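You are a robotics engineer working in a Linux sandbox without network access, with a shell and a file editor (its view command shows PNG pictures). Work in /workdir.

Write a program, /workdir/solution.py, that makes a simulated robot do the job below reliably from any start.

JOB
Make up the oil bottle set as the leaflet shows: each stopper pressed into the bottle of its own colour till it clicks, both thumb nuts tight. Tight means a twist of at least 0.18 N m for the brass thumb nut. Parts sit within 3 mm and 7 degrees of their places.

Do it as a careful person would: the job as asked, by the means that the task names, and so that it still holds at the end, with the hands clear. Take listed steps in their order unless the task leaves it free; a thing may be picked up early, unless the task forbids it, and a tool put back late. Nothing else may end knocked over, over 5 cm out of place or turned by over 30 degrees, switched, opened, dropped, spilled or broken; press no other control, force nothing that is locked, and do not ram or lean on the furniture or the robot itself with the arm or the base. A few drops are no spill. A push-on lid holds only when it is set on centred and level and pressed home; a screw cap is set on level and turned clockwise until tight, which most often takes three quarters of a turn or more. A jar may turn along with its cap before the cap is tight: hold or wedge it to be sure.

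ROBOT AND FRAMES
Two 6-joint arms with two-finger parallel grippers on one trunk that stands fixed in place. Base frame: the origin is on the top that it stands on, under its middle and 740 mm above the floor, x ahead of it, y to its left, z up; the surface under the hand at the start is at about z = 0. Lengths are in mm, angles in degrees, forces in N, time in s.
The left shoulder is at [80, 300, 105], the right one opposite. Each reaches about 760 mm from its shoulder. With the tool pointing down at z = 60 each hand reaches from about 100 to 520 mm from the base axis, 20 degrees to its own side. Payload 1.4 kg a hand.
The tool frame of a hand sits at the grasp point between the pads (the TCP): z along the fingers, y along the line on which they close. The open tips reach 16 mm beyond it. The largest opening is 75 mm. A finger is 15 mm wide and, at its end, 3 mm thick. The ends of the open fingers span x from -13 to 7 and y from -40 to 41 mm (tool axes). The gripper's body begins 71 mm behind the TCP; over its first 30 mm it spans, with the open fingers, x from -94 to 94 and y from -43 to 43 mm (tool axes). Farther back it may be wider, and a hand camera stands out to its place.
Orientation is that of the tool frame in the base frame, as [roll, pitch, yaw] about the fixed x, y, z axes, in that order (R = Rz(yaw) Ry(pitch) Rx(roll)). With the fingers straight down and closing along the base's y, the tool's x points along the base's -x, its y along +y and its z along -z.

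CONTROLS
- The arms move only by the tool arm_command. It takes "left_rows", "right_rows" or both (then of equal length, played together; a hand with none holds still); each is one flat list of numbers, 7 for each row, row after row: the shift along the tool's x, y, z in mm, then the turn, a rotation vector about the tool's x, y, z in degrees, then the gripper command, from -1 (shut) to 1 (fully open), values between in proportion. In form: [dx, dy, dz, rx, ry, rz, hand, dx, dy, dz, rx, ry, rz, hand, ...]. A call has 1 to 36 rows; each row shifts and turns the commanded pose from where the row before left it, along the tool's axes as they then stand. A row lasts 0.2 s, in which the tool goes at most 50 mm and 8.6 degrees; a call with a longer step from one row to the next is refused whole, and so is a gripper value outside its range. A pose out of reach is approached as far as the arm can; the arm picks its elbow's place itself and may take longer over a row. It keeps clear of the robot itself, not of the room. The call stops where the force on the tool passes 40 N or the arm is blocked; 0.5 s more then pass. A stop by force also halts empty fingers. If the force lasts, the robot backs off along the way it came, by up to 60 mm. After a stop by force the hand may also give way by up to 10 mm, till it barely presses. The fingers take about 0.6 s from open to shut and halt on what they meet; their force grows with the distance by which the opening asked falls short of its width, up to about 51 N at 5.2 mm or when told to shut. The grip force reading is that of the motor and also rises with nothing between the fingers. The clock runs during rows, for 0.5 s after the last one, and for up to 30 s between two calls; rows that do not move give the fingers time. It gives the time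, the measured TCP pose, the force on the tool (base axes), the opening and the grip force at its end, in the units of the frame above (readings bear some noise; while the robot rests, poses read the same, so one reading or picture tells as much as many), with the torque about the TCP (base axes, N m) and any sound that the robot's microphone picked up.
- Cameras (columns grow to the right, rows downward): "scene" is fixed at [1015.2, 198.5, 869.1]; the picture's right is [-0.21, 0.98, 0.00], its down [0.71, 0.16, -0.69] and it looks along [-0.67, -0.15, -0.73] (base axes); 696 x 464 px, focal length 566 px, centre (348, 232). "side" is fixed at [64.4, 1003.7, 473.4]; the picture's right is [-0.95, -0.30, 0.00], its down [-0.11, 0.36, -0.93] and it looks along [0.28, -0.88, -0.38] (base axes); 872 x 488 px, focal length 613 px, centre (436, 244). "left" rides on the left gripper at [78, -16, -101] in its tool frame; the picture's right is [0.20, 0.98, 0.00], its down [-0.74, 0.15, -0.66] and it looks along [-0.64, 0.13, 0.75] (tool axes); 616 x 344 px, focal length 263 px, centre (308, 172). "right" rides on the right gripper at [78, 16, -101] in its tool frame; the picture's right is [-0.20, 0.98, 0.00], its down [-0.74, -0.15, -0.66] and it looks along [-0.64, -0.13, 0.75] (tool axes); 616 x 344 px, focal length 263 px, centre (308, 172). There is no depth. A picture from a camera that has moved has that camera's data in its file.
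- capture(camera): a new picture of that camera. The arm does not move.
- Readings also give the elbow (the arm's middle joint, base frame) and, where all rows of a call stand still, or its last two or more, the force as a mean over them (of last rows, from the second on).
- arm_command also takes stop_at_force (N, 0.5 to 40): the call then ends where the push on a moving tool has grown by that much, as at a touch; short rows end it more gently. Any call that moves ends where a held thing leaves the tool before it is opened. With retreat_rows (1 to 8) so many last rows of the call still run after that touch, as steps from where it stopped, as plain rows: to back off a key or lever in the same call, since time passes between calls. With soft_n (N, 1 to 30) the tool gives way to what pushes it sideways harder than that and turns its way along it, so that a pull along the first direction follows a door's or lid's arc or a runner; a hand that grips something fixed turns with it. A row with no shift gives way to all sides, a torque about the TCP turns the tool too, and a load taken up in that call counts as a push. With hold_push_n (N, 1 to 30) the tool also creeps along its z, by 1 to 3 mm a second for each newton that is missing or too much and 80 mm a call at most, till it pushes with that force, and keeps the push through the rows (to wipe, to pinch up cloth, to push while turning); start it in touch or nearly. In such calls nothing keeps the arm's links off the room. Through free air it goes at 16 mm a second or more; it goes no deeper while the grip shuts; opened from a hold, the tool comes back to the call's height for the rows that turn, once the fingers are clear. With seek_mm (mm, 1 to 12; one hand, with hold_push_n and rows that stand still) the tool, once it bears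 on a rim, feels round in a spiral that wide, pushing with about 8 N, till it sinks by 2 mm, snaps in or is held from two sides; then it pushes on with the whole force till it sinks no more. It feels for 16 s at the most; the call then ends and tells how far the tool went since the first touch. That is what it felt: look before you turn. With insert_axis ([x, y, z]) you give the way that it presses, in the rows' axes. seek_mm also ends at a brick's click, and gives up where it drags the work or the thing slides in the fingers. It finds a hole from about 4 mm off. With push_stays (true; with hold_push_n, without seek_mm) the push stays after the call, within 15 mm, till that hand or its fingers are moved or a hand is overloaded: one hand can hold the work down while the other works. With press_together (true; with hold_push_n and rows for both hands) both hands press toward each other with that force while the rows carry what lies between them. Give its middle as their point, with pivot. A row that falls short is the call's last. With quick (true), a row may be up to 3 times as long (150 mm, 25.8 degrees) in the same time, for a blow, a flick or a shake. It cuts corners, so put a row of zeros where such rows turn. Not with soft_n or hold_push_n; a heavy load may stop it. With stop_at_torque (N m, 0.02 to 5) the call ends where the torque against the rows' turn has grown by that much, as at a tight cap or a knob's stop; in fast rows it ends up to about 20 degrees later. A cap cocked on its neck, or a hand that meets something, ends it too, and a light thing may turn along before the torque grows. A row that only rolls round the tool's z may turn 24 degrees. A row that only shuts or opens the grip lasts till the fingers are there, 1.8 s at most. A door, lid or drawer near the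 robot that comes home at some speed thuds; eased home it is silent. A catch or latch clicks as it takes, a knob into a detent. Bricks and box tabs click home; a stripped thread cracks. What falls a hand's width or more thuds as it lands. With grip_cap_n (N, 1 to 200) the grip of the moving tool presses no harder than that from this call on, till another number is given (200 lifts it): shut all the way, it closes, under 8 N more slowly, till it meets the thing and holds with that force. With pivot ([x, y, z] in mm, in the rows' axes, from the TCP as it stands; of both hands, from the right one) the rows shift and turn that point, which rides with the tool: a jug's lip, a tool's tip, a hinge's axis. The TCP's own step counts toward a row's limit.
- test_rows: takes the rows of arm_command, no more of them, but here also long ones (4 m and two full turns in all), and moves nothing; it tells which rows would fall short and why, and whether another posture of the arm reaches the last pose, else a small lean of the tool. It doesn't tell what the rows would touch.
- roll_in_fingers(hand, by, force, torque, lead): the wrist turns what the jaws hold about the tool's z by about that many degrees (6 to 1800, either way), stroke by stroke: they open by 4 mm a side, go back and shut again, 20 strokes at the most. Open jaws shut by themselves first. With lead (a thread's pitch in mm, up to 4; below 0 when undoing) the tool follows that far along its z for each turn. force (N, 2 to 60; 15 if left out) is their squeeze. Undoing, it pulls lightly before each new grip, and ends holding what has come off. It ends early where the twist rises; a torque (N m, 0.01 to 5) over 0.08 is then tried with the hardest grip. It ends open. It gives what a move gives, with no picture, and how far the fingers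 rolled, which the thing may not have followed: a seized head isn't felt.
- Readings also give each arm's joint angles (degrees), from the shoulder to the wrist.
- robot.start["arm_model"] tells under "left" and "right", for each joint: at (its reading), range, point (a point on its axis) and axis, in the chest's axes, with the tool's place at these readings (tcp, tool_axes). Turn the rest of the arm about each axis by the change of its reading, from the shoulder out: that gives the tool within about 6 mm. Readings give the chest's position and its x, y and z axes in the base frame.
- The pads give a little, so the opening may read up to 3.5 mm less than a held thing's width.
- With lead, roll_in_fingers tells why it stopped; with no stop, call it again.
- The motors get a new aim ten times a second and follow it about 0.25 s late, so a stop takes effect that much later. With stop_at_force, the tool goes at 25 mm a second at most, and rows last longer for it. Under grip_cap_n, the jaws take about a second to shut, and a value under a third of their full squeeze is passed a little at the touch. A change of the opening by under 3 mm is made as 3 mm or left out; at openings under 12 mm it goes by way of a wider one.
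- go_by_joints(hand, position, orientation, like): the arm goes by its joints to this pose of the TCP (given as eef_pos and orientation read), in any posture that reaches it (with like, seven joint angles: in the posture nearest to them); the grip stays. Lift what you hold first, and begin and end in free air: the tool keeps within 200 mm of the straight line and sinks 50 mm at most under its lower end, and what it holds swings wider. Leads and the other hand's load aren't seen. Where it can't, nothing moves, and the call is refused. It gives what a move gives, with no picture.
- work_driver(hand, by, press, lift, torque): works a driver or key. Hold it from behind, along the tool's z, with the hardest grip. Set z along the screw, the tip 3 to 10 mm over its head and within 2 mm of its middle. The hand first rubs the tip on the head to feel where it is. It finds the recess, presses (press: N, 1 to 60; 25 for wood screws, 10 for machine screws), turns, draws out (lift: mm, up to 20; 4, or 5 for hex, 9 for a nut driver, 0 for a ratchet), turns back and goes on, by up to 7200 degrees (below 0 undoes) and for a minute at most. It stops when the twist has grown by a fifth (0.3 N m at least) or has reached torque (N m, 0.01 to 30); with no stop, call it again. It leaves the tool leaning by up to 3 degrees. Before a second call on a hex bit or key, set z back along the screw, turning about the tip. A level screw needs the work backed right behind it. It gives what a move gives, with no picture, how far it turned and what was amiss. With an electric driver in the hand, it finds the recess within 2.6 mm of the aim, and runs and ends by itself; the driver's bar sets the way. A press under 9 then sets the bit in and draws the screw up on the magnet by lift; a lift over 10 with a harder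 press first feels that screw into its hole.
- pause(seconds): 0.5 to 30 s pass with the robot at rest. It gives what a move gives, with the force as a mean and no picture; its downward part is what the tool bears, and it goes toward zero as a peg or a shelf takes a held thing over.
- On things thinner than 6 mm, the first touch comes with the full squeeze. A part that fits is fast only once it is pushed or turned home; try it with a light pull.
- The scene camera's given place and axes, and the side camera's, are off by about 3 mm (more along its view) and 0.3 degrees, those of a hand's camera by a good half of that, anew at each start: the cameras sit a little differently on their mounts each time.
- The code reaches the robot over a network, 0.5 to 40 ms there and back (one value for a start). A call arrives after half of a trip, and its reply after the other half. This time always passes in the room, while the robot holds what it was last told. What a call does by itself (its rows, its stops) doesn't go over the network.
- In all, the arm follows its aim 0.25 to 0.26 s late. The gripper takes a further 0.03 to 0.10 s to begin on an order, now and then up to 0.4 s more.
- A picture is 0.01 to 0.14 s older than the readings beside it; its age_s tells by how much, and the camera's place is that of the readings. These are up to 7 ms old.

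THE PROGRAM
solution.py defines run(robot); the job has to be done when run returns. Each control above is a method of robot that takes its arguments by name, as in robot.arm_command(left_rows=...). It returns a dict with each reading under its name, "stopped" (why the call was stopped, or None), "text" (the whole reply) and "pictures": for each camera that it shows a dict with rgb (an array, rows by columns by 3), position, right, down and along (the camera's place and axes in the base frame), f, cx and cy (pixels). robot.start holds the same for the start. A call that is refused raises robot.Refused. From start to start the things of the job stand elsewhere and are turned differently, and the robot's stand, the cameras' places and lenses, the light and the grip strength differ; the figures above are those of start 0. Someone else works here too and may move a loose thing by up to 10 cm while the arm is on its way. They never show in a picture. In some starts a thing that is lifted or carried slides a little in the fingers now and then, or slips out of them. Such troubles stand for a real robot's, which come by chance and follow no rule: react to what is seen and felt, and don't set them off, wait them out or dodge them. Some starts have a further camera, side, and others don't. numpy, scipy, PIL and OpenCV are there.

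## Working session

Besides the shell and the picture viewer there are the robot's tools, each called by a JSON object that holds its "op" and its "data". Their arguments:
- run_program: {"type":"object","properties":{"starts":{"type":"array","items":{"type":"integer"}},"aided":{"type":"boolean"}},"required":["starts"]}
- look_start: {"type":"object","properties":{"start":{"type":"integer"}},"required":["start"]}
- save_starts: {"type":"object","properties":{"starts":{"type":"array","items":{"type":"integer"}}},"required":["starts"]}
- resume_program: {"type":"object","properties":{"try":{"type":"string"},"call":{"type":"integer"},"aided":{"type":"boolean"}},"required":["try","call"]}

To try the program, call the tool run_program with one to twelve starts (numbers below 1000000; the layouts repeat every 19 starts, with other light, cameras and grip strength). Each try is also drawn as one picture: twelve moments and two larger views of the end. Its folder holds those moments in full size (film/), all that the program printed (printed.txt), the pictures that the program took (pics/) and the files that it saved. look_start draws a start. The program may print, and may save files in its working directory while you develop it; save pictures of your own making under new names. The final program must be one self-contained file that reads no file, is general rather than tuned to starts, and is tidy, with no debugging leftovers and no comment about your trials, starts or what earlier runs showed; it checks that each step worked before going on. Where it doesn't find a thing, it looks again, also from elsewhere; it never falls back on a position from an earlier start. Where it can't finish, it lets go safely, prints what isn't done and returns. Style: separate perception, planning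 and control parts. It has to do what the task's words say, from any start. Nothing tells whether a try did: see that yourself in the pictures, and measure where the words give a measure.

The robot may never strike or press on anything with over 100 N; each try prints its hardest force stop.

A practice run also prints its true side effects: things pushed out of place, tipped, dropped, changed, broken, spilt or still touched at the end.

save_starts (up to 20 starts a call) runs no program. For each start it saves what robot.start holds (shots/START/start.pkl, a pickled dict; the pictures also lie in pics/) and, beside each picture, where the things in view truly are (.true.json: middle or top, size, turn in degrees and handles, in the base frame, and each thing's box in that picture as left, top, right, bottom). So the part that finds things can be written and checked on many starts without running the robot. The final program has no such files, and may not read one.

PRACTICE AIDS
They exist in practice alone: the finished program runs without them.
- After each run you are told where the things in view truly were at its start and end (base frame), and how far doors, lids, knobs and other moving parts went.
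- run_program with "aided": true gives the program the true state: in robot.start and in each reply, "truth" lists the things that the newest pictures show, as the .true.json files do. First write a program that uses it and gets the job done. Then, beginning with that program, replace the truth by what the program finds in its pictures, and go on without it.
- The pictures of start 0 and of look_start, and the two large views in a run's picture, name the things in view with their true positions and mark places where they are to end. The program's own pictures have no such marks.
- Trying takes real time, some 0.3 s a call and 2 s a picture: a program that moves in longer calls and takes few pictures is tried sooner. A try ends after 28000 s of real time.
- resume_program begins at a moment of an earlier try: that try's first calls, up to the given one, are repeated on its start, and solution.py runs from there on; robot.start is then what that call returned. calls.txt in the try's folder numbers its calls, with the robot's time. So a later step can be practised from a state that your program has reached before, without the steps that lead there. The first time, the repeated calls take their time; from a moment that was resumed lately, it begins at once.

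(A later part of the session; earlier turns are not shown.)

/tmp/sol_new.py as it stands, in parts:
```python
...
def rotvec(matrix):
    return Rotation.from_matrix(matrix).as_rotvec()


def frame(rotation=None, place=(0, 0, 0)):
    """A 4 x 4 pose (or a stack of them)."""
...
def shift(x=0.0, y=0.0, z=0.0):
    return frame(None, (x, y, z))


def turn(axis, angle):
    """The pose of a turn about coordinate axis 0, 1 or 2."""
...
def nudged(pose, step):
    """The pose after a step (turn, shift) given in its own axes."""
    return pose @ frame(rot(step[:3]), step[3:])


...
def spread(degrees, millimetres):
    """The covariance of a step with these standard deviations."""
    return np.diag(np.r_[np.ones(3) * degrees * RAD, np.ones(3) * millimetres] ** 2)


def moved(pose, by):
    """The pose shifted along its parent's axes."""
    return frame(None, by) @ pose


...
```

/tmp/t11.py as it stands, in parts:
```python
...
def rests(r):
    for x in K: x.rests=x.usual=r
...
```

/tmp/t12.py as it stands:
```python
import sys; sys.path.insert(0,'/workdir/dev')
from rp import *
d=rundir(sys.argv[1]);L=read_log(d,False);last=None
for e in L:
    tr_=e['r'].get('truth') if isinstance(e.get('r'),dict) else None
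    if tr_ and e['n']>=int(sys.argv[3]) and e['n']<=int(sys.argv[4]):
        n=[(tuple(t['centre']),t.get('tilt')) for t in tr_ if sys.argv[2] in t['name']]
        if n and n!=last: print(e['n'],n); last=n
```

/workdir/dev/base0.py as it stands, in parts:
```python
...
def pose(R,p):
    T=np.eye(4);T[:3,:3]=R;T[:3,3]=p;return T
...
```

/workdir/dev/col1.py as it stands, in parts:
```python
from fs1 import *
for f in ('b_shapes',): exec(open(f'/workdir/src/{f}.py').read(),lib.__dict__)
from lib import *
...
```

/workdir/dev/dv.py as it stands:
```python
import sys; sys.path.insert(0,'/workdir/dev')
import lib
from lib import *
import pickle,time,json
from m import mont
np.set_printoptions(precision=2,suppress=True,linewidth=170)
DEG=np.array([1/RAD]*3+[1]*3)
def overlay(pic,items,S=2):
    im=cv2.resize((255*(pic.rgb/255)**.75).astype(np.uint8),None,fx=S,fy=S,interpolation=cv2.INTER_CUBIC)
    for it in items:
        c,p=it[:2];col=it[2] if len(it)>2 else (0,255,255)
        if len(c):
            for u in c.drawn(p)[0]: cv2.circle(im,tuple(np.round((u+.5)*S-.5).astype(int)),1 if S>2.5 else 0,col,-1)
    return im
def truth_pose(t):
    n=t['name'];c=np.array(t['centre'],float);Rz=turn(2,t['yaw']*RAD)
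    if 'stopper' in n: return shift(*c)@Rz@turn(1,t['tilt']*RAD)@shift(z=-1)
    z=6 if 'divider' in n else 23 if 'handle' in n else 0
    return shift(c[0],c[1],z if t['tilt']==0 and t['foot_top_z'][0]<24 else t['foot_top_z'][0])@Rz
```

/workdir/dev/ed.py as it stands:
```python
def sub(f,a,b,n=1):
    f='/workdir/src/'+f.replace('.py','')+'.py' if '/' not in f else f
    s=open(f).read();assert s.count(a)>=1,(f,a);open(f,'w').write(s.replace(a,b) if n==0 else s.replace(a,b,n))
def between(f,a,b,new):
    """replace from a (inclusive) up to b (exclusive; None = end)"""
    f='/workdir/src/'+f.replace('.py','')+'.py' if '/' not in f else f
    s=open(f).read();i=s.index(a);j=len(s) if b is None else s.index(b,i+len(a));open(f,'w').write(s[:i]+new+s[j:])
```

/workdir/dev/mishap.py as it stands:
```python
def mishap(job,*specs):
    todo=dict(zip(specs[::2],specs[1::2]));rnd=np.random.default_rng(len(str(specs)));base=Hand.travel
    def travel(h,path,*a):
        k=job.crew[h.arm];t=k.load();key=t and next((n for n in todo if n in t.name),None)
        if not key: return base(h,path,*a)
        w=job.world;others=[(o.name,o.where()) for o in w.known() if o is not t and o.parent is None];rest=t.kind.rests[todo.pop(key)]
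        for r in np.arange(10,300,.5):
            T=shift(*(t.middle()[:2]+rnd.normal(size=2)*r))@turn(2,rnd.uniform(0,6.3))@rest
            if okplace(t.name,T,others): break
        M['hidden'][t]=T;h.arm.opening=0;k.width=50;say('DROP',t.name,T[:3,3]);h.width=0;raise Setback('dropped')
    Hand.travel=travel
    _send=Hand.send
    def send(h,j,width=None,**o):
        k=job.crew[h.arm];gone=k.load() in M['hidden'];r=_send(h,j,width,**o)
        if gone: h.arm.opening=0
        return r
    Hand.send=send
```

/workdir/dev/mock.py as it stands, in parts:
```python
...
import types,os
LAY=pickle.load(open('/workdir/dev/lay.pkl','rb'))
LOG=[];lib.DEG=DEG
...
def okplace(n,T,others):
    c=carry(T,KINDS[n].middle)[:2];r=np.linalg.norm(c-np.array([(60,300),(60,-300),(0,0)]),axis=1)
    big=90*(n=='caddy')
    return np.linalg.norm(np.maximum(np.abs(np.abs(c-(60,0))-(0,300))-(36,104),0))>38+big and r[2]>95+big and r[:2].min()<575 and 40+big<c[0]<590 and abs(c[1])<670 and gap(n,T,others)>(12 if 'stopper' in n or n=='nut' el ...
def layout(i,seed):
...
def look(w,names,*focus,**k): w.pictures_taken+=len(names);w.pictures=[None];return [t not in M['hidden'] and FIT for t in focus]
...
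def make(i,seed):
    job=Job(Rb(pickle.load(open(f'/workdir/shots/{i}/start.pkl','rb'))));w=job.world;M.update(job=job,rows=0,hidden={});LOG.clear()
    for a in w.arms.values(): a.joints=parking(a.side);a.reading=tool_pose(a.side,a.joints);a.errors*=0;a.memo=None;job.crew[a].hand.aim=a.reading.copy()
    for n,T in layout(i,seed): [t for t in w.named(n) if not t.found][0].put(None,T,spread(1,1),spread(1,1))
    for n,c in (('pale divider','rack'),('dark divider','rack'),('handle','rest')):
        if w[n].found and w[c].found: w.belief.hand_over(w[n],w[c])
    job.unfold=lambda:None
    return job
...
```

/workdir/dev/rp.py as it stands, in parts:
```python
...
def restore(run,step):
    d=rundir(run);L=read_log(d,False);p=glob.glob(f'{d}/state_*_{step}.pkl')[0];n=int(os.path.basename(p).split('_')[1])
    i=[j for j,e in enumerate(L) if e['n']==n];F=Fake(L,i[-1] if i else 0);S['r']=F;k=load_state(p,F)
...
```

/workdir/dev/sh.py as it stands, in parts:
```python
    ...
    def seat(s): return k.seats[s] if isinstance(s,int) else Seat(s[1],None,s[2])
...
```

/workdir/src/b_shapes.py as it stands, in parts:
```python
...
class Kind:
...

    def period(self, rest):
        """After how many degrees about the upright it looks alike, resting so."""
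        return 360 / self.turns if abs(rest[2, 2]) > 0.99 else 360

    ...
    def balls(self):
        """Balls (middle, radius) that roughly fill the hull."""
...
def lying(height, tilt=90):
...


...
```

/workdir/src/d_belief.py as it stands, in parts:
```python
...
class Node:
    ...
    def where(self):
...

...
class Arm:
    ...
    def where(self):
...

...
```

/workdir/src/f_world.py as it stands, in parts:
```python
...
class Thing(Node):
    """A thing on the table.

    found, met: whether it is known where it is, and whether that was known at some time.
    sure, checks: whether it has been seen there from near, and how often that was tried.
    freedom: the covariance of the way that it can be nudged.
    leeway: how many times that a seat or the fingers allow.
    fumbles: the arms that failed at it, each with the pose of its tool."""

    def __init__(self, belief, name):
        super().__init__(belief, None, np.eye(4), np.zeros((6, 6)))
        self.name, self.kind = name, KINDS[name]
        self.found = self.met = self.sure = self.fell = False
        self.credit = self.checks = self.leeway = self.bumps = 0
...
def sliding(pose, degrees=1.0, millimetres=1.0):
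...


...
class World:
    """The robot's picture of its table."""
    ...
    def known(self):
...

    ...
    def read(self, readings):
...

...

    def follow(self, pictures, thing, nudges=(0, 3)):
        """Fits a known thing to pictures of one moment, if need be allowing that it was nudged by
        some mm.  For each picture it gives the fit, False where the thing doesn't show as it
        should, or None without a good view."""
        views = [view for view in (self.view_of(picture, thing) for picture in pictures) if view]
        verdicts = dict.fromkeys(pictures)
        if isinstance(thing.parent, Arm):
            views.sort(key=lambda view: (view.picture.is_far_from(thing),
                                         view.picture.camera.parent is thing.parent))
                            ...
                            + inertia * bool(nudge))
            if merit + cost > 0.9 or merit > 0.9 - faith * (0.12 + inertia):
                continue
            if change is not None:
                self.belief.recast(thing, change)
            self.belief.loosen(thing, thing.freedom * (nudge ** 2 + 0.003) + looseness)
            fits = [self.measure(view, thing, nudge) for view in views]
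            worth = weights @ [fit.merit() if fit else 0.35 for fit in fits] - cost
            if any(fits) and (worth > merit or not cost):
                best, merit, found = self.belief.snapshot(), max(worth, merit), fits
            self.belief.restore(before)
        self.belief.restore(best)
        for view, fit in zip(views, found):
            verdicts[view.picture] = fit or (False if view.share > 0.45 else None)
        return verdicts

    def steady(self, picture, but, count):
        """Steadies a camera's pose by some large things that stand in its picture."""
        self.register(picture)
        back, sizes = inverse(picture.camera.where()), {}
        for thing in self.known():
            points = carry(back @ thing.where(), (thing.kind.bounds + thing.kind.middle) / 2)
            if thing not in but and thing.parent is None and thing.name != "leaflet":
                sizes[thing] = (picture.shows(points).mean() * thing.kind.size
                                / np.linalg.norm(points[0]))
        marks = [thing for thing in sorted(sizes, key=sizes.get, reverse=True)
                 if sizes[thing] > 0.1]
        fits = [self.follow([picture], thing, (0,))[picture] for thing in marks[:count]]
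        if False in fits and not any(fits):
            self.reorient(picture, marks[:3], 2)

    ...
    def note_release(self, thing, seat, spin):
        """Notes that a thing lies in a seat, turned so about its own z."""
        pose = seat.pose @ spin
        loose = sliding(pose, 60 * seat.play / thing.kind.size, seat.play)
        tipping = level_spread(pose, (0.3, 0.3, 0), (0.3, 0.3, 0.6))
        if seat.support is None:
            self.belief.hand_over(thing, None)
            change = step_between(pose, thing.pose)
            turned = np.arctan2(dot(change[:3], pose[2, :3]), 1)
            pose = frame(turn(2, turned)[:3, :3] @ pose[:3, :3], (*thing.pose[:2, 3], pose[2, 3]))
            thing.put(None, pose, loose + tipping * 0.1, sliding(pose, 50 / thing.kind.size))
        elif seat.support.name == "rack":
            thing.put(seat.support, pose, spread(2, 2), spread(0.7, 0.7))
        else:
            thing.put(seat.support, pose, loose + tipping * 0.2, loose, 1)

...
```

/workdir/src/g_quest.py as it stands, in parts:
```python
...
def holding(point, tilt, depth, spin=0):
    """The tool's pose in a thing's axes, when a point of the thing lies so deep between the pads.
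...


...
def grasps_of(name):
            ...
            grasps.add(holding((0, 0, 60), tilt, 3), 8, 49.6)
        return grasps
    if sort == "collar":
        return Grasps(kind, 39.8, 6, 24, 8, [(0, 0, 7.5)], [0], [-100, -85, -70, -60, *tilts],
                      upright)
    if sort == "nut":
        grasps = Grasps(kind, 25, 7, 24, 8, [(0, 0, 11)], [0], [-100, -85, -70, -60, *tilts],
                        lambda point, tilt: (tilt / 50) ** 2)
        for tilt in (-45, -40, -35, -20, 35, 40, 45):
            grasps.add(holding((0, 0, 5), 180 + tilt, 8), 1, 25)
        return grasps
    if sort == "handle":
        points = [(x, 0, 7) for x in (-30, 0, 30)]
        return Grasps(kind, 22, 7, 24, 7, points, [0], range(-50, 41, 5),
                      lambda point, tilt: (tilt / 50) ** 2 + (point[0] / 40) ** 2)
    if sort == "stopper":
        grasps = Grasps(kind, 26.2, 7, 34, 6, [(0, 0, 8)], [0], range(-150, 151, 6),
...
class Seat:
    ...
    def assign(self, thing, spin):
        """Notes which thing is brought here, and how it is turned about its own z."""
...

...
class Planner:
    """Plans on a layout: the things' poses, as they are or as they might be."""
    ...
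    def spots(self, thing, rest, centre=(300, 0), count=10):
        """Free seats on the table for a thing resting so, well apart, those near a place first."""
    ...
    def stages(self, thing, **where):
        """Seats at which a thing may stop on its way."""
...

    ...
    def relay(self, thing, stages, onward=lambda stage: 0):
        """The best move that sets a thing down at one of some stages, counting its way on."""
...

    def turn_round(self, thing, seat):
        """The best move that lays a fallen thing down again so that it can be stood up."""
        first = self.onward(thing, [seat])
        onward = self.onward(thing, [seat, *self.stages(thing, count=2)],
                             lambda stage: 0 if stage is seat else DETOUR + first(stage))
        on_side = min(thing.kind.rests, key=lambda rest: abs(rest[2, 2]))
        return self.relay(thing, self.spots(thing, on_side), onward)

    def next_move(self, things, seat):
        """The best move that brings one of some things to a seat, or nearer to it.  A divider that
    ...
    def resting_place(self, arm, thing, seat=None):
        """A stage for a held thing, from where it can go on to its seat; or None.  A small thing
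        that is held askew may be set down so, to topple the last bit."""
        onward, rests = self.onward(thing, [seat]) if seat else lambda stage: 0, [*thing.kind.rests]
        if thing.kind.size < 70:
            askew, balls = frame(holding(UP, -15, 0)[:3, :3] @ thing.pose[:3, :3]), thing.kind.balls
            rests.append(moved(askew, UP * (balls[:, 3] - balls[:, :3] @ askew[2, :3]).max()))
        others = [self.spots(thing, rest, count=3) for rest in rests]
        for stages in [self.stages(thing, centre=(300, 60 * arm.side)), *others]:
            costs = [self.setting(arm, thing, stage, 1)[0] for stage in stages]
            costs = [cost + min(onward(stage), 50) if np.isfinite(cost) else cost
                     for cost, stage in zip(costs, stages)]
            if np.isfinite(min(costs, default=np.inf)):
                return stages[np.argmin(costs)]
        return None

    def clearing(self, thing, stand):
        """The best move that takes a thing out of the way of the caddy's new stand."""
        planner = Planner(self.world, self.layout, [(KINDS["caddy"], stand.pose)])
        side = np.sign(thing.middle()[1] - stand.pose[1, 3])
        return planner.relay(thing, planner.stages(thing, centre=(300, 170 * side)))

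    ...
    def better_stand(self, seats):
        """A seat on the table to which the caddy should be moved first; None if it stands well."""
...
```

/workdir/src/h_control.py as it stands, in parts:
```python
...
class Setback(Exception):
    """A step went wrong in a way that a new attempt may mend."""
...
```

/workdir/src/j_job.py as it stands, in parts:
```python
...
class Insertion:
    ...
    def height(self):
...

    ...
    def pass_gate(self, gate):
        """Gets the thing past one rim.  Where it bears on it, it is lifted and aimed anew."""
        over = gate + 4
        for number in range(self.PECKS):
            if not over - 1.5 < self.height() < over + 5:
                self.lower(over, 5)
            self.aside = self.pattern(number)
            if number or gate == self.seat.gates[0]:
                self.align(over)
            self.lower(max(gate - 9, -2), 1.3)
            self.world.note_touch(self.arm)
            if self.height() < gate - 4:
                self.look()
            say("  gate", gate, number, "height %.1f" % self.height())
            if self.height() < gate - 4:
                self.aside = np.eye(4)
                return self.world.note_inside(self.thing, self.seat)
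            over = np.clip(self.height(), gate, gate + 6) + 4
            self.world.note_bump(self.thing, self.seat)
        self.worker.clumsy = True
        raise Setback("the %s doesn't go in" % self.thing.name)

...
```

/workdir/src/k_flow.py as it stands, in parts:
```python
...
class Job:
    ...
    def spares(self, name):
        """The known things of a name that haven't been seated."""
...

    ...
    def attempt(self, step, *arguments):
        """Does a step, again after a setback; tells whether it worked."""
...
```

```bash
cd /workdir; python - <<'E'
import sys; sys.path.insert(0,'dev')
from ed import *
sub('b_shapes','''    def period(self, rest):''','''    def nearest_rest(self, pose):
        return min(self.rests, key=lambda rest: abs(rest[2, 2] - pose[2, 2]))

    def touching(self, rotation):
        """The pose in which it touches the table, turned so."""
        points = np.vstack([solid.points for solid in self.shape.solids])
        return frame(rotation, -UP * (points @ rotation[2]).min())

    def period(self, rest):''')
sub('g_quest','(-45, -40, -35, -20, 35, 40, 45)','(-45, -40, -20, 30, 35)')
between('g_quest','    def turn_round(','        first = self','''    def turn_round(self, thing, seat):
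        """The best move that lays a fallen thing down again so that it can be stood up.  One that
        stands on its head is laid down as far as the hand can tilt, to topple the last bit."""
''')
sub('g_quest','''        on_side = min(thing.kind.rests, key=lambda rest: abs(rest[2, 2]))
''','''        on_side = thing.kind.nearest_rest(lying(0))
        if self.layout[thing][2, 2] < -0.9:
            on_side = thing.kind.touching(rot((0, 105 * RAD, 0)))
''')
sub('g_quest','''            askew, balls = frame(holding(UP, -15, 0)[:3, :3] @ thing.pose[:3, :3]), thing.kind.balls
            rests.append(moved(askew, UP * (balls[:, 3] - balls[:, :3] @ askew[2, :3]).max()))
''','''            rests.append(thing.kind.touching((holding(UP, -15, 0) @ thing.pose)[:3, :3]))
''')
sub('g_quest','''        return planner.relay(thing, planner.stages(thing, centre=(300, 170 * side)))''','''        rest = thing.kind.nearest_rest(self.layout[thing])
        return planner.relay(thing, planner.spots(thing, rest, (300, 170 * side)))''')
sub('f_world','''            thing.put(None, pose, loose + tipping * 0.1, sliding(pose, 50 / thing.kind.size))
''','''            thing.put(None, pose, loose + tipping * 0.1, sliding(pose, 50 / thing.kind.size))
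            thing.fell = abs(thing.kind.nearest_rest(pose)[2, 2] - pose[2, 2]) > 0.05
''')
sub('j_job','''            if self.height() < gate - 4:
                self.look()''','''            if self.height() < gate - 5:
                self.look()''')
sub('j_job','''            if self.height() < gate - 4:
                self.aside''','''            if self.height() < gate - 5:
                self.aside''')
E
cat > /tmp/t16.py <<'E'
import sys;sys.path.insert(0,'/workdir/dev')
from mock import *
name,si,ri=sys.argv[1],int(sys.argv[2]),int(sys.argv[3])
for lay in eval(sys.argv[4]):
    job=make(lay,0);w=job.world;t=w[name];rnd=np.random.default_rng(lay)
    P=Planner(w);st=P.better_stand(job.seats)
    if st: w['caddy'].put(None,st.pose,spread(1,1),spread(1,1))
    for s in job.seats[:si]:
        c=[x for x in job.spares(s.name) if x is not t][0];s.assign(c,np.eye(4));w.note_release(c,s,np.eye(4))
    for k in range(5):
        others=[(o.name,o.where()) for o in w.known() if o is not t and o.parent is None]
        while True:
            T=shift(rnd.uniform(80,580),rnd.uniform(-600,600))@turn(2,rnd.uniform(0,6.3))@t.kind.rests[ri]
            if okplace(name,T,others): break
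        out=[];t0=time.time()
        for step in range(4):
            t.put(None,T,spread(1,1),spread(1,1));m=Planner(w).next_move([t],job.seats[si])
            if not np.isfinite(m.cost): out.append('NONE');break
            out.append('%s %.0f %s'%(m.arm.name[0],m.cost,'seat' if m.seat.support else '%d'%round(np.degrees(np.arccos(m.seat.pose[2,2])))))
            if m.seat.support: break
            T=m.seat.pose;T=shift(*T[:2,3])@turn(2,np.arctan2(T[1,2],T[0,2]))@t.kind.nearest_rest(T)
            if step==0: pass
        print(lay,k,out,'%.0fs'%(time.time()-t0),flush=True)
E
(timeout 500 python /tmp/t16.py nut 16 2 "[5,3]" > /tmp/o1.txt 2>&1 & timeout 500 python /tmp/t16.py "green stopper" 11 2 "[5,3]" > /tmp/o2.txt 2>&1; wait); cat /tmp/o1.txt /tmp/o2.txt
```

```text
5 0 ['l 24 105', 'r 4 seat'] 1s
5 1 ['r 21 105', 'r 4 seat'] 1s
5 2 ['r 21 105', 'r 4 seat'] 1s
5 3 ['l 21 105', 'r 4 seat'] 1s
5 4 ['r 21 105', 'r 4 seat'] 2s
3 0 ['r 22 105', 'l 5 seat'] 2s
3 1 ['r 22 105', 'l 5 seat'] 2s
3 2 ['r 22 105', 'l 5 seat'] 2s
3 3 ['r 22 105', 'l 5 seat'] 2s
3 4 ['r 22 105', 'l 5 seat'] 2s
5 0 ['l 33 105', 'r 7 seat'] 4s
5 1 ['r 24 105', 'r 7 seat'] 6s
5 2 ['r 24 105', 'r 7 seat'] 6s
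5 3 ['l 24 105', 'r 7 seat'] 5s
5 4 ['r 24 105', 'r 7 seat'] 6s
3 0 ['r 26 105', 'l 9 seat'] 6s
3 1 ['r 26 105', 'l 9 seat'] 6s
3 2 ['r 26 105', 'l 9 seat'] 7s
3 3 ['r 26 105', 'l 9 seat'] 8s
3 4 ['r 26 105', 'l 9 seat'] 7s
```

```bash
cd /workdir; python - <<'E'
import sys; sys.path.insert(0,'dev')
from ed import *
sub('f_world','''            thing.fell = abs(thing.kind.nearest_rest''','''            thing.fell |= abs(thing.kind.nearest_rest''')
sub('f_world','''    freedom: the covariance of the way that it can be nudged.''','''    fell: whether it may have toppled, so that it has to be seen anew which way up it lies.
    freedom: the covariance of the way that it can be nudged.''')
sub('j_job','''            self.worker.clumsy = True
            raise Setback("the %s doesn't come''','''            self.worker.clumsy = self.thing.fell = True
            raise Setback("the %s doesn't come''')
E
for s in 1013 1014 1015 1017; do grep -v search runs/047_start$s/say.txt | grep -B7 -A5 "turned in the" | cut -c1-160; echo; done
```

```text
1091 #602 p271   pressed 23 ['snap'] [242.5 86.4 147.3] [-0.2 0.4 -0.9]
1103 #612 p274 == green stopper left 7.6 to green bottle [0.0 0.0 128.0] hold [0.0 -78.0 0.0 -6.1 0.0 8.3]
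1107 #619 p277   off [0.4 -0.1 0.7] sunk 0.0
1108 #620 p277 gripped green stopper opening 25.6
1126 #630 p283    miss [0.5 2.1 0.1 0.0 -0.2 39.3] F [0.6 -0.2 1.5]
1130 #634 p285    miss [0.0 0.6 0.1 0.6 0.1 20.2] F [0.6 1.0 0.3]
1134 #637 p287    miss [-0.4 7.2 -0.2 -0.1 -0.1 8.0] F [0.2 0.6 0.6]
1134 #637 p287 SETBACK the green stopper has turned in the fingers
1160 #647 p293    miss [-0.3 -0.2 0.4 -44.8 1.1 -3.3] F [-0.6 -0.3 1.2]
1163 #649 p294    miss [-0.1 -0.2 0.1 0.5 0.1 -0.1] F [0.3 -0.5 0.9]
1163 #649 p294   down -0.5
1175 #658 p296 == green stopper right 7.4 to green bottle [0.0 0.0 128.0] hold [0.0 -42.0 0.0 -4.8 0.0 11.8]
1182 #667 p300   off [0.8 -0.1 -0.1] sunk 0.0

922 #518 p237 heard: snap
922 #518 p237   pressed 23 ['snap'] [438.0 -254.8 164.6] [-1.1 1.4 -0.5]
935 #528 p240 == blue stopper right 7.2 to blue bottle [0.0 0.0 128.0] hold [0.0 -42.0 0.0 -4.8 0.0 11.8]
940 #536 p243   off [0.1 -0.1 -1.2] sunk 0.0
941 #537 p243 gripped blue stopper opening 25.5
966 #549 p249    miss [0.5 -0.1 0.3 -0.3 1.8 38.9] F [0.8 0.1 1.3]
970 #553 p251    miss [0.2 18.3 -0.1 -1.3 0.1 18.9] F [-0.3 -0.3 -0.6]
970 #553 p251 SETBACK the blue stopper has turned in the fingers
995 #568 p261    miss [0.3 0.6 0.3 -0.2 1.5 38.0] F [1.1 0.4 1.4]
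1001 #574 p265    miss [0.0 0.1 -0.0 -0.6 -0.3 19.5] F [-1.5 -2.1 -2.1]
1005 #577 p267    miss [0.1 0.0 -0.2 -0.1 0.0 7.1] F [-0.3 1.0 -0.6]
1005 #577 p267   gate 16 0 height 7.1
1010 #580 p269    miss [1.0 -1.4 0.3 1.4 0.2 3.2] F [-1.6 0.3 1.7]

854 #475 p223    miss [-0.2 0.3 -0.0 0.8 -0.7 5.6] F [-0.7 0.1 -0.1]
854 #475 p223   down -0.4
864 #483 p226 == black stopper left 12.9 to black bottle [0.0 0.0 128.0] hold [-59.4 7.8 154.8 -3.2 0.8 13.1]
870 #491 p229   off [0.3 0.3 1.0] sunk 0.0
871 #492 p229 gripped black stopper opening 25.8
895 #503 p234    miss [-2.2 1.0 0.3 1.6 -1.5 35.8] F [0.2 -0.3 -0.2]
899 #507 p236    miss [4.3 12.3 0.4 -1.4 1.1 18.2] F [0.4 0.2 -1.4]
899 #507 p236 SETBACK the black stopper has turned in the fingers
924 #517 p242    miss [0.2 0.0 -0.1 -42.2 13.7 -2.0] F [1.4 -0.9 -1.5]
927 #519 p243    miss [0.1 0.3 -0.1 1.0 -0.8 -0.3] F [-4.4 5.2 -0.6]
927 #519 p243   down -1.1
938 #526 p245 == black stopper right 7.3 to black bottle [0.0 0.0 128.0] hold [0.0 -66.0 0.0 -5.9 0.0 9.5]
944 #534 p248   off [0.3 -0.1 -0.2] sunk 0.0

994 #537 p252   off [0.9 -0.7 0.5] sunk 0.0
994 #538 p252 gripped green stopper opening 25.5
1010 #548 p258    miss [-0.4 1.5 -0.4 -1.3 -1.7 38.7] F [0.0 0.8 -0.6]
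1014 #552 p260    miss [0.1 -0.0 -0.0 0.6 0.6 21.1] F [0.4 0.9 -0.3]
1019 #555 p262    miss [0.5 7.1 0.0 -0.9 -0.1 6.2] F [-0.1 -1.0 -1.0]
1019 #555 p262   gate 16 0 height 6.2
1023 #558 p264    miss [-0.3 -0.5 0.5 -1.4 -0.0 3.9] F [0.0 2.0 2.9]
1023 #558 p264 SETBACK the green stopper has turned in the fingers
1044 #568 p270    miss [0.3 -0.4 -0.2 -43.2 1.4 -3.4] F [0.3 -0.5 0.1]
1047 #570 p271    miss [-0.3 -0.2 0.0 -0.5 0.3 -0.3] F [1.5 -0.1 1.2]
1047 #570 p271   down 0.5
1062 #581 p274 == green stopper right 6.7 to green bottle [0.0 0.0 128.0] hold [5.5 -41.8 14.3 -4.6 -1.2 11.8]
1072 #590 p277   off [1.2 -0.1 -0.5] sunk 0.0
```

```bash
cd /workdir; python /tmp/t12.py 047_start1013 "green stopper" 618 650 | cut -c1-100; echo; python /tmp/t12.py 047_start1014 "blue stopper" 535 580| cut -c1-100; echo;  python /tmp/t12.py 047_start1015 "black stopper" 490 520| cut -c1-100; echo;  python /tmp/t12.py 047_start1017 "green stopper" 536 571| cut -c1-100; python - <<'E'
import cv2,numpy as np
it=[('1013',[285,286,287]),('1014',[249,250,251]),('1015',[234,235,236]),('1017',[260,261,262])]
rows=[np.hstack([cv2.resize(cv2.imread(f'/workdir/runs/047_start{s}/ov/{p}.jpg'),(616,344),interpolation=cv2.INTER_AREA) for p in ps]) for s,ps in it]
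cv2.imwrite('/workdir/v/a.jpg',np.vstack(rows))
E
```

```text
618 [((225.0, 301.0, 13.0), 93)]
620 [((226.0, 301.0, 13.0), 93)]
621 [((225.0, 301.0, 60.0), 93)]
623 [((226.0, 185.0, 108.0), 38)]
625 [((181.0, 93.0, 178.0), 4)]
631 [((180.0, 93.0, 159.0), 2)]
632 [((181.0, 93.0, 159.0), 2)]
635 [((181.0, 93.0, 146.0), 2)]
638 [((180.0, 93.0, 210.0), 2)]
641 [((181.0, 93.0, 210.0), 2)]
645 [((260.0, -84.0, 168.0), 65)]
646 [((206.0, -122.0, 59.0), 88)]
648 [((205.0, -121.0, 13.0), 88)]


490 [((280.0, 528.0, 14.0), 93)]
492 [((281.0, 528.0, 13.0), 93)]
493 [((280.0, 528.0, 60.0), 92)]
495 [((394.0, 243.0, 196.0), 84)]
496 [((256.0, 26.0, 232.0), 28)]
497 [((226.0, 28.0, 174.0), 16)]
504 [((224.0, 30.0, 158.0), 16)]
505 [((224.0, 30.0, 156.0), 16)]
508 [((223.0, 30.0, 222.0), 16)]
511 [((224.0, 30.0, 222.0), 16)]
515 [((343.0, -137.0, 335.0), 112)]
516 [((388.0, -182.0, 59.0), 96)]
518 [((391.0, -183.0, 14.0), 96)]

536 [((235.0, 326.0, 14.0), 93)]
539 [((235.0, 326.0, 62.0), 93)]
541 [((175.0, 46.0, 89.0), 46)]
543 [((177.0, -56.0, 177.0), 4)]
549 [((179.0, -57.0, 159.0), 3)]
550 [((180.0, -56.0, 160.0), 3)]
553 [((178.0, -56.0, 145.0), 3)]
556 [((181.0, -57.0, 142.0), 6)]
559 [((179.0, -58.0, 203.0), 5)]
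562 [((179.0, -58.0, 204.0), 5)]
566 [((171.0, 58.0, 133.0), 75)]
567 [((169.0, 62.0, 57.0), 87)]
569 [((170.0, 62.0, 13.0), 88)]
```

View /workdir/v/a.jpg

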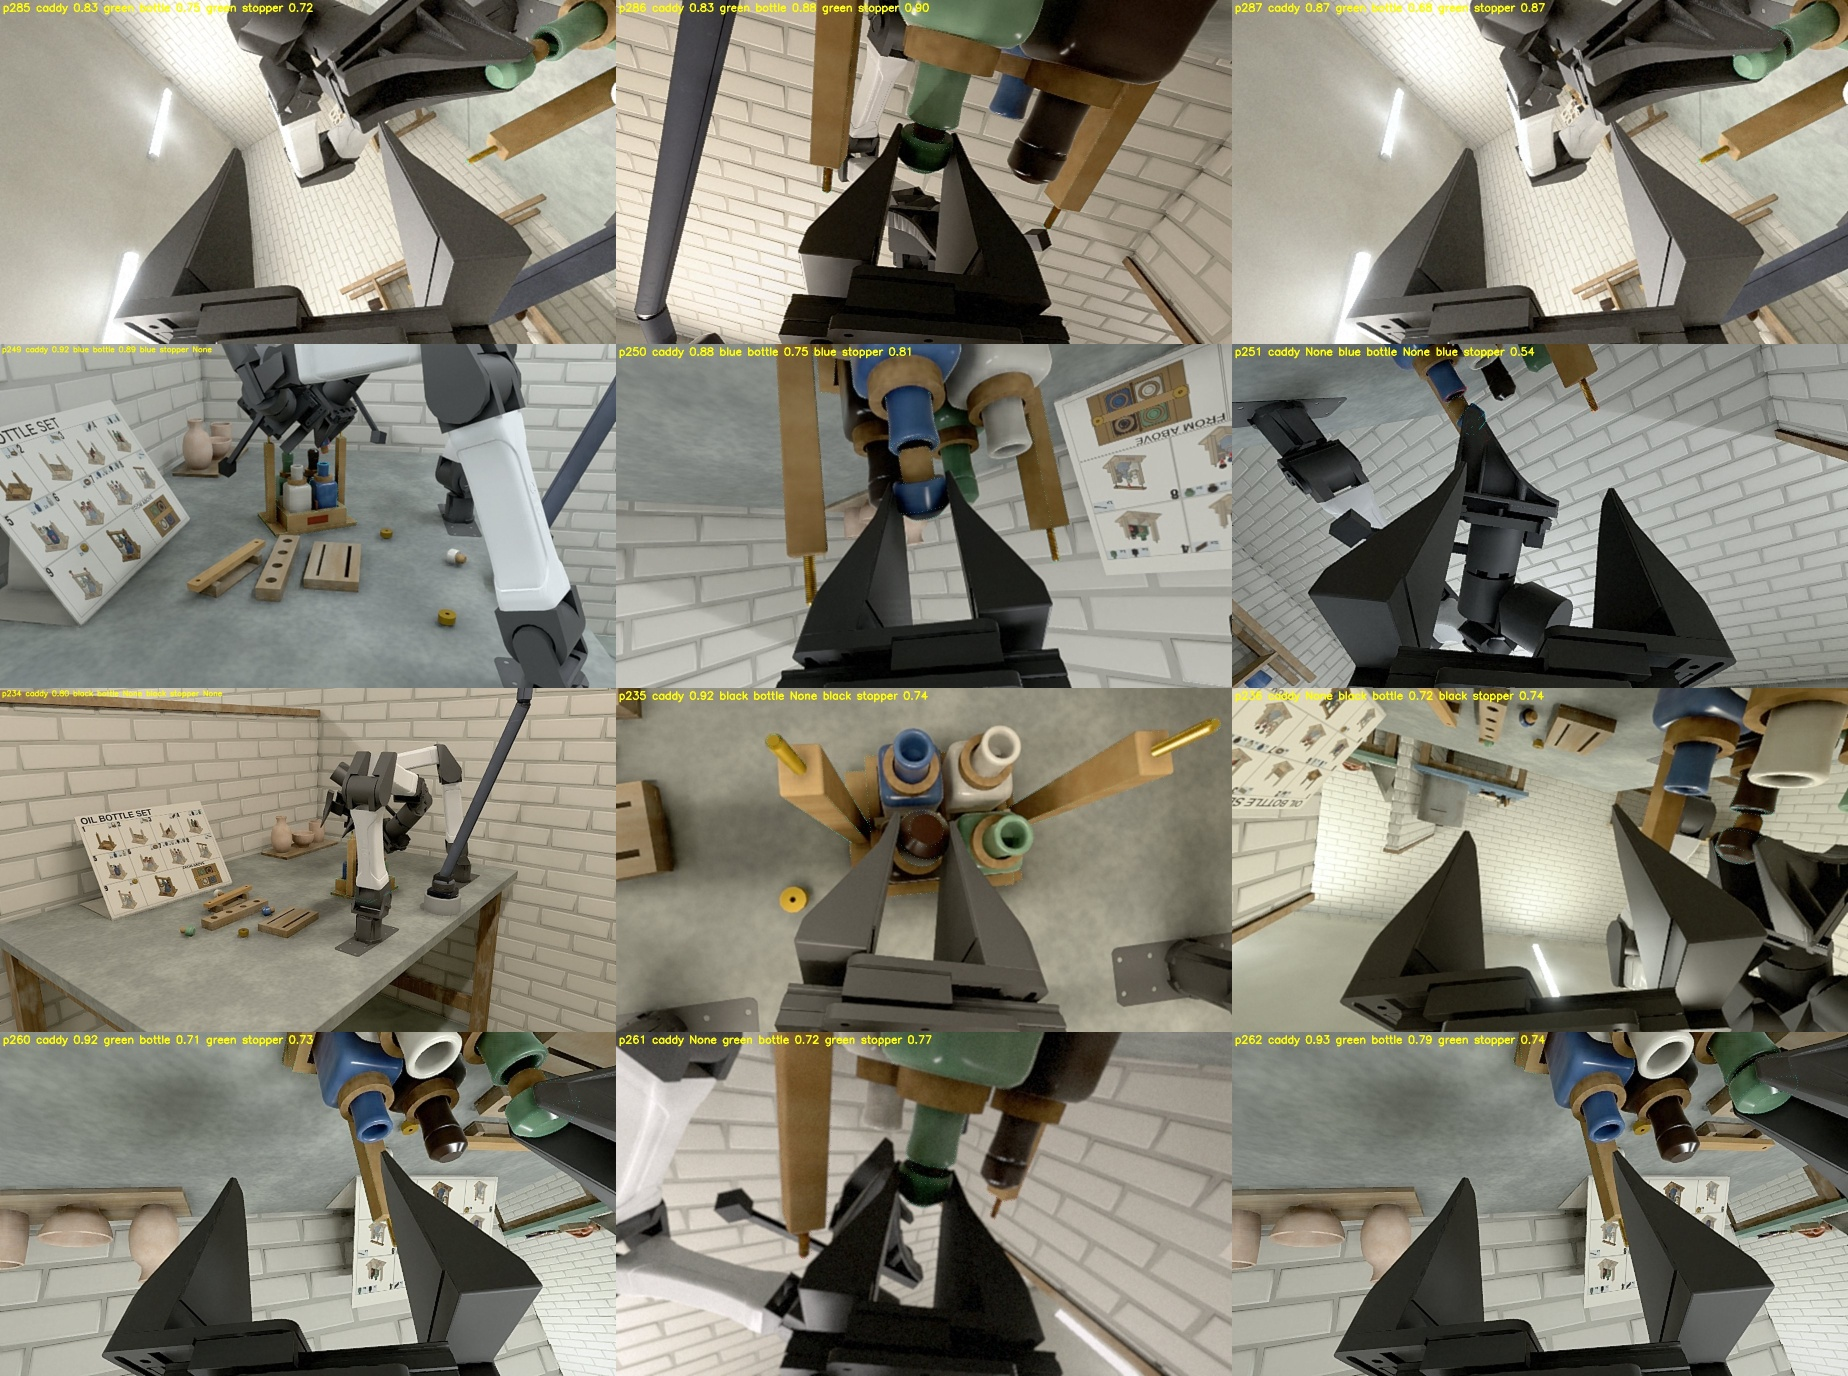

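```bash
cd /workdir; cat > /tmp/t17.py <<'E'
import sys;sys.path.insert(0,'/workdir/dev')
from rp import *
import inspect,textwrap
run,step,last=sys.argv[1],sys.argv[2],int(sys.argv[3])
k=restore(run,step);w=k.world;lib.say=lambda *a:None
src=open('/workdir/src/f_world.py').read();i=src.index('    def follow(');j=src.index('    def steady(')
code=textwrap.dedent(src[i:j]).replace("        if any(fits) and","        if isinstance(thing.parent,Arm) and 'stopper' in thing.name: print('p%d'%self.pictures_taken,nudge,None if change is None else round(rotvec(change[:3,:3])@thing.pose[1,:3]/RAD),[f and (round(f.matched,2),round(f.surprise)) for f in fits],weights.round(2),'cost %.2f worth %.3f'%(cost,worth),'tilt %.0f'%(np.arccos(thing.where()[2,2])/RAD))\n        if any(fits) and")
exec(code,lib.__dict__);World.follow=lib.follow
_p=World.photograph
def ph(s,n):
    if s.pictures_taken>=last: raise SystemExit
    return _p(s,n)
World.photograph=ph
k.attempt(k.complete,k.seats[int(step)])
E
for a in "1013 11 287" "1014 12 251" "1015 10 236" "1017 11 264"; do set -- $a; echo == $1; python /tmp/t17.py 047_start$1 $2 $3 2>&1 | sed 's/np.float64//g' | tail -22; done
```

```text
== 1013
p278 0 None [(np.float32(0.77), 5)] [1.] cost 0.00 worth 0.737 tilt 89
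p283 0 None [(np.float32(0.78), 8), (np.float32(0.7), 0), (np.float32(0.9), 0)] [0.41 0.43 0.16] cost 0.00 worth 0.743 tilt 2
p283 2 None [(np.float32(0.8), 5), (np.float32(0.69), 3), None] [0.41 0.43 0.16] cost 0.09 worth 0.570 tilt 4
p283 7 None [(np.float32(0.8), 2), (np.float32(0.71), 5), None] [0.41 0.43 0.16] cost 0.15 worth 0.522 tilt 5
p283 0.7 12 [(np.float32(0.87), 4), (np.float32(0.69), 4), None] [0.41 0.43 0.16] cost 0.10 worth 0.581 tilt 5
p283 0.7 -12 [(np.float32(0.82), 12), (np.float32(0.68), 3), None] [0.41 0.43 0.16] cost 0.10 worth 0.542 tilt 5
p283 0.7 24 [(np.float32(0.78), 15), (np.float32(0.69), 4), None] [0.41 0.43 0.16] cost 0.10 worth 0.518 tilt 6
p283 0.7 -24 [None, (np.float32(0.69), 9), None] [0.41 0.43 0.16] cost 0.10 worth 0.369 tilt 10
p285 0 None [(np.float32(0.72), 2), (np.float32(0.78), 1)] [0.49 0.51] cost 0.00 worth 0.746 tilt 1
p285 2 None [(np.float32(0.82), 2), (np.float32(0.74), 2)] [0.49 0.51] cost 0.10 worth 0.673 tilt 3
p285 0.7 12 [(np.float32(0.72), 4), (np.float32(0.71), 1)] [0.49 0.51] cost 0.11 worth 0.590 tilt 3
p285 0.7 -12 [(np.float32(0.76), 8), (np.float32(0.74), 1)] [0.49 0.51] cost 0.11 worth 0.610 tilt 2
p285 0.7 24 [(np.float32(0.72), 18), (np.float32(0.72), 1)] [0.49 0.51] cost 0.11 worth 0.550 tilt 4
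p285 0.7 -24 [None, (np.float32(0.78), 14)] [0.49 0.51] cost 0.11 worth 0.415 tilt 6
p287 0 None [(np.float32(0.73), 1), (np.float32(0.65), 0)] [0.51 0.49] cost 0.00 worth 0.688 tilt 1
p287 2 None [(np.float32(0.72), 1), (np.float32(0.59), 1)] [0.51 0.49] cost 0.10 worth 0.553 tilt 2
p287 7 None [(np.float32(0.87), 2), (np.float32(0.9), 5)] [0.51 0.49] cost 0.16 worth 0.706 tilt 8
p287 0.7 12 [(np.float32(0.73), 1), (np.float32(0.87), 6)] [0.51 0.49] cost 0.11 worth 0.660 tilt 8
p287 0.7 -12 [(np.float32(0.74), 7), (np.float32(0.58), 1)] [0.51 0.49] cost 0.11 worth 0.527 tilt 1
p287 0.7 24 [(np.float32(0.72), 6), (np.float32(0.82), 2)] [0.51 0.49] cost 0.11 worth 0.632 tilt 11
p287 0.7 -24 [None, (np.float32(0.74), 11)] [0.51 0.49] cost 0.11 worth 0.392 tilt 7
Setback: the green stopper has turned in the fingers
== 1014
p244 0 None [(np.float32(0.65), 0)] [1.] cost 0.00 worth 0.646 tilt 69
p244 2 None [(np.float32(0.66), 0)] [1.] cost 0.19 worth 0.473 tilt 68
p244 7 None [(np.float32(0.8), 5)] [1.] cost 0.24 worth 0.523 tilt 86
p244 0.7 12 [(np.float32(0.79), 1)] [1.] cost 0.20 worth 0.581 tilt 85
p244 0.7 -12 [None] [1.] cost 0.20 worth 0.148 tilt 58
p244 0.7 24 [(np.float32(0.83), 1)] [1.] cost 0.20 worth 0.624 tilt 89
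p244 0.7 -24 [(np.float32(0.53), 3)] [1.] cost 0.20 worth 0.305 tilt 54
p249 0 None [None, (np.float32(0.62), 0), None, None] [0.28 0.37 0.14 0.21] cost 0.00 worth 0.448 tilt 1
p249 2 None [None, None, None, None] [0.28 0.37 0.14 0.21] cost 0.08 worth 0.268 tilt 0
p249 7 None [None, (np.float32(0.84), 7), None, (np.float32(0.89), 0)] [0.28 0.37 0.14 0.21] cost 0.14 worth 0.484 tilt 19
p249 0.7 12 [(np.float32(0.56), 3), None, (np.float32(0.92), 0), (np.float32(0.88), 0)] [0.28 0.37 0.14 0.21] cost 0.10 worth 0.495 tilt 19
p249 0.7 -12 [None, None, None, (np.float32(0.81), 17)] [0.28 0.37 0.14 0.21] cost 0.10 worth 0.326 tilt 10
p249 0.7 24 [(np.float32(0.53), 2), None, (np.float32(0.95), 0), (np.float32(0.86), 1)] [0.28 0.37 0.14 0.21] cost 0.10 worth 0.488 tilt 20
p249 0.7 -24 [None, None, None, None] [0.28 0.37 0.14 0.21] cost 0.10 worth 0.252 tilt 24
p251 0 None [None, (np.float32(0.65), 0)] [0.44 0.56] cost 0.00 worth 0.519 tilt 0
p251 2 None [None, None] [0.44 0.56] cost 0.10 worth 0.246 tilt 0
p251 7 None [None, (np.float32(0.8), 7)] [0.44 0.56] cost 0.16 worth 0.413 tilt 19
p251 0.7 12 [(np.float32(0.54), 3), (np.float32(0.81), 0)] [0.44 0.56] cost 0.12 worth 0.561 tilt 18
p251 0.7 -12 [None, None] [0.44 0.56] cost 0.12 worth 0.230 tilt 12
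p251 0.7 24 [(np.float32(0.55), 2), None] [0.44 0.56] cost 0.12 worth 0.313 tilt 20
p251 0.7 -24 [None, None] [0.44 0.56] cost 0.12 worth 0.230 tilt 24
Setback: the blue stopper has turned in the fingers
== 1015
p230 0 None [(np.float32(0.63), 4)] [1.] cost 0.00 worth 0.607 tilt 76
p230 2 None [(np.float32(0.74), 6)] [1.] cost 0.19 worth 0.522 tilt 78
p230 7 None [(np.float32(0.97), 3)] [1.] cost 0.24 worth 0.708 tilt 76
p234 0 None [(np.float32(0.58), 8), None, (np.float32(0.73), 0)] [0.35 0.41 0.24] cost 0.00 worth 0.507 tilt 2
p234 2 None [None, (np.float32(0.75), 3), None] [0.35 0.41 0.24] cost 0.09 worth 0.421 tilt 3
p234 7 None [(np.float32(0.83), 12), None, None] [0.35 0.41 0.24] cost 0.15 worth 0.347 tilt 17
p234 0.7 12 [(np.float32(0.56), 9), (np.float32(0.73), 11), None] [0.35 0.41 0.24] cost 0.10 worth 0.432 tilt 4
p234 0.7 -12 [(np.float32(0.73), 10), None, None] [0.35 0.41 0.24] cost 0.10 worth 0.360 tilt 17
p234 0.7 24 [None, (np.float32(0.54), 2), None] [0.35 0.41 0.24] cost 0.10 worth 0.323 tilt 29
p234 0.7 -24 [(np.float32(0.73), 13), None, None] [0.35 0.41 0.24] cost 0.10 worth 0.353 tilt 17
p236 0 None [(np.float32(0.66), 1), None] [0.51 0.49] cost 0.00 worth 0.502 tilt 1
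p236 2 None [(np.float32(0.62), 2), (np.float32(0.68), 1)] [0.51 0.49] cost 0.10 worth 0.541 tilt 2
p236 7 None [(np.float32(0.68), 1), (np.float32(0.62), 0)] [0.51 0.49] cost 0.16 worth 0.489 tilt 4
p236 0.7 12 [(np.float32(0.69), 5), (np.float32(0.68), 2)] [0.51 0.49] cost 0.11 worth 0.552 tilt 4
p236 0.7 -12 [(np.float32(0.74), 6), (np.float32(0.74), 1)] [0.51 0.49] cost 0.11 worth 0.609 tilt 13
p236 0.7 24 [None, (np.float32(0.73), 5)] [0.51 0.49] cost 0.11 worth 0.411 tilt 15
p236 0.7 -24 [(np.float32(0.64), 11), (np.float32(0.67), 1)] [0.51 0.49] cost 0.11 worth 0.504 tilt 18
Setback: the black stopper has turned in the fingers
== 1017
p258 7 None [(np.float32(0.73), 3), (np.float32(0.61), 5), (np.float32(0.69), 1)] [0.39 0.37 0.24] cost 0.14 worth 0.516 tilt 5
p258 0.7 12 [(np.float32(0.78), 5), (np.float32(0.63), 2), (np.float32(0.7), 1)] [0.39 0.37 0.24] cost 0.10 worth 0.590 tilt 5
p258 0.7 -12 [(np.float32(0.78), 10), (np.float32(0.62), 3), (np.float32(0.67), 0)] [0.39 0.37 0.24] cost 0.10 worth 0.561 tilt 2
p258 0.7 24 [(np.float32(0.74), 16), (np.float32(0.63), 2), (np.float32(0.7), 1)] [0.39 0.37 0.24] cost 0.10 worth 0.546 tilt 5
p258 0.7 -24 [None, (np.float32(0.52), 2), None] [0.39 0.37 0.24] cost 0.10 worth 0.309 tilt 27
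p260 0 None [(np.float32(0.73), 1), (np.float32(0.72), 0)] [0.51 0.49] cost 0.00 worth 0.724 tilt 0
p260 2 None [(np.float32(0.76), 2), (np.float32(0.66), 1)] [0.51 0.49] cost 0.10 worth 0.606 tilt 2
p260 7 None [(np.float32(0.79), 1), (np.float32(0.73), 1)] [0.51 0.49] cost 0.16 worth 0.599 tilt 3
p260 0.7 12 [(np.float32(0.79), 4), (np.float32(0.68), 1)] [0.51 0.49] cost 0.11 worth 0.605 tilt 3
p260 0.7 -12 [(np.float32(0.74), 8), (np.float32(0.7), 1)] [0.51 0.49] cost 0.11 worth 0.580 tilt 1
p260 0.7 24 [(np.float32(0.61), 8), (np.float32(0.74), 2)] [0.51 0.49] cost 0.11 worth 0.528 tilt 10
p260 0.7 -24 [None, (np.float32(0.74), 15)] [0.51 0.49] cost 0.11 worth 0.381 tilt 5
p262 0 None [None, None] [0.55 0.45] cost 0.00 worth 0.350 tilt 1
p262 2 None [(np.float32(0.69), 3), (np.float32(0.73), 3)] [0.55 0.45] cost 0.10 worth 0.586 tilt 3
p262 7 None [(np.float32(0.74), 1), (np.float32(0.74), 3)] [0.55 0.45] cost 0.16 worth 0.566 tilt 6
p262 0.7 12 [(np.float32(0.74), 5), (np.float32(0.77), 3)] [0.55 0.45] cost 0.12 worth 0.613 tilt 7
p262 0.7 -12 [(np.float32(0.73), 15), (np.float32(0.76), 3)] [0.55 0.45] cost 0.12 worth 0.570 tilt 5
p262 0.7 24 [(np.float32(0.71), 5), None] [0.55 0.45] cost 0.12 worth 0.412 tilt 21
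p262 0.7 -24 [None, (np.float32(0.64), 13)] [0.55 0.45] cost 0.12 worth 0.329 tilt 5
p264 0 None [(np.float32(0.71), 6), (np.float32(0.8), 0)] [0.57 0.43] cost 0.00 worth 0.730 tilt 1
p264 2 None [(np.float32(0.69), 1), (np.float32(0.76), 1)] [0.57 0.43] cost 0.11 worth 0.610 tilt 0
Setback: the green stopper has turned in the fingers
```

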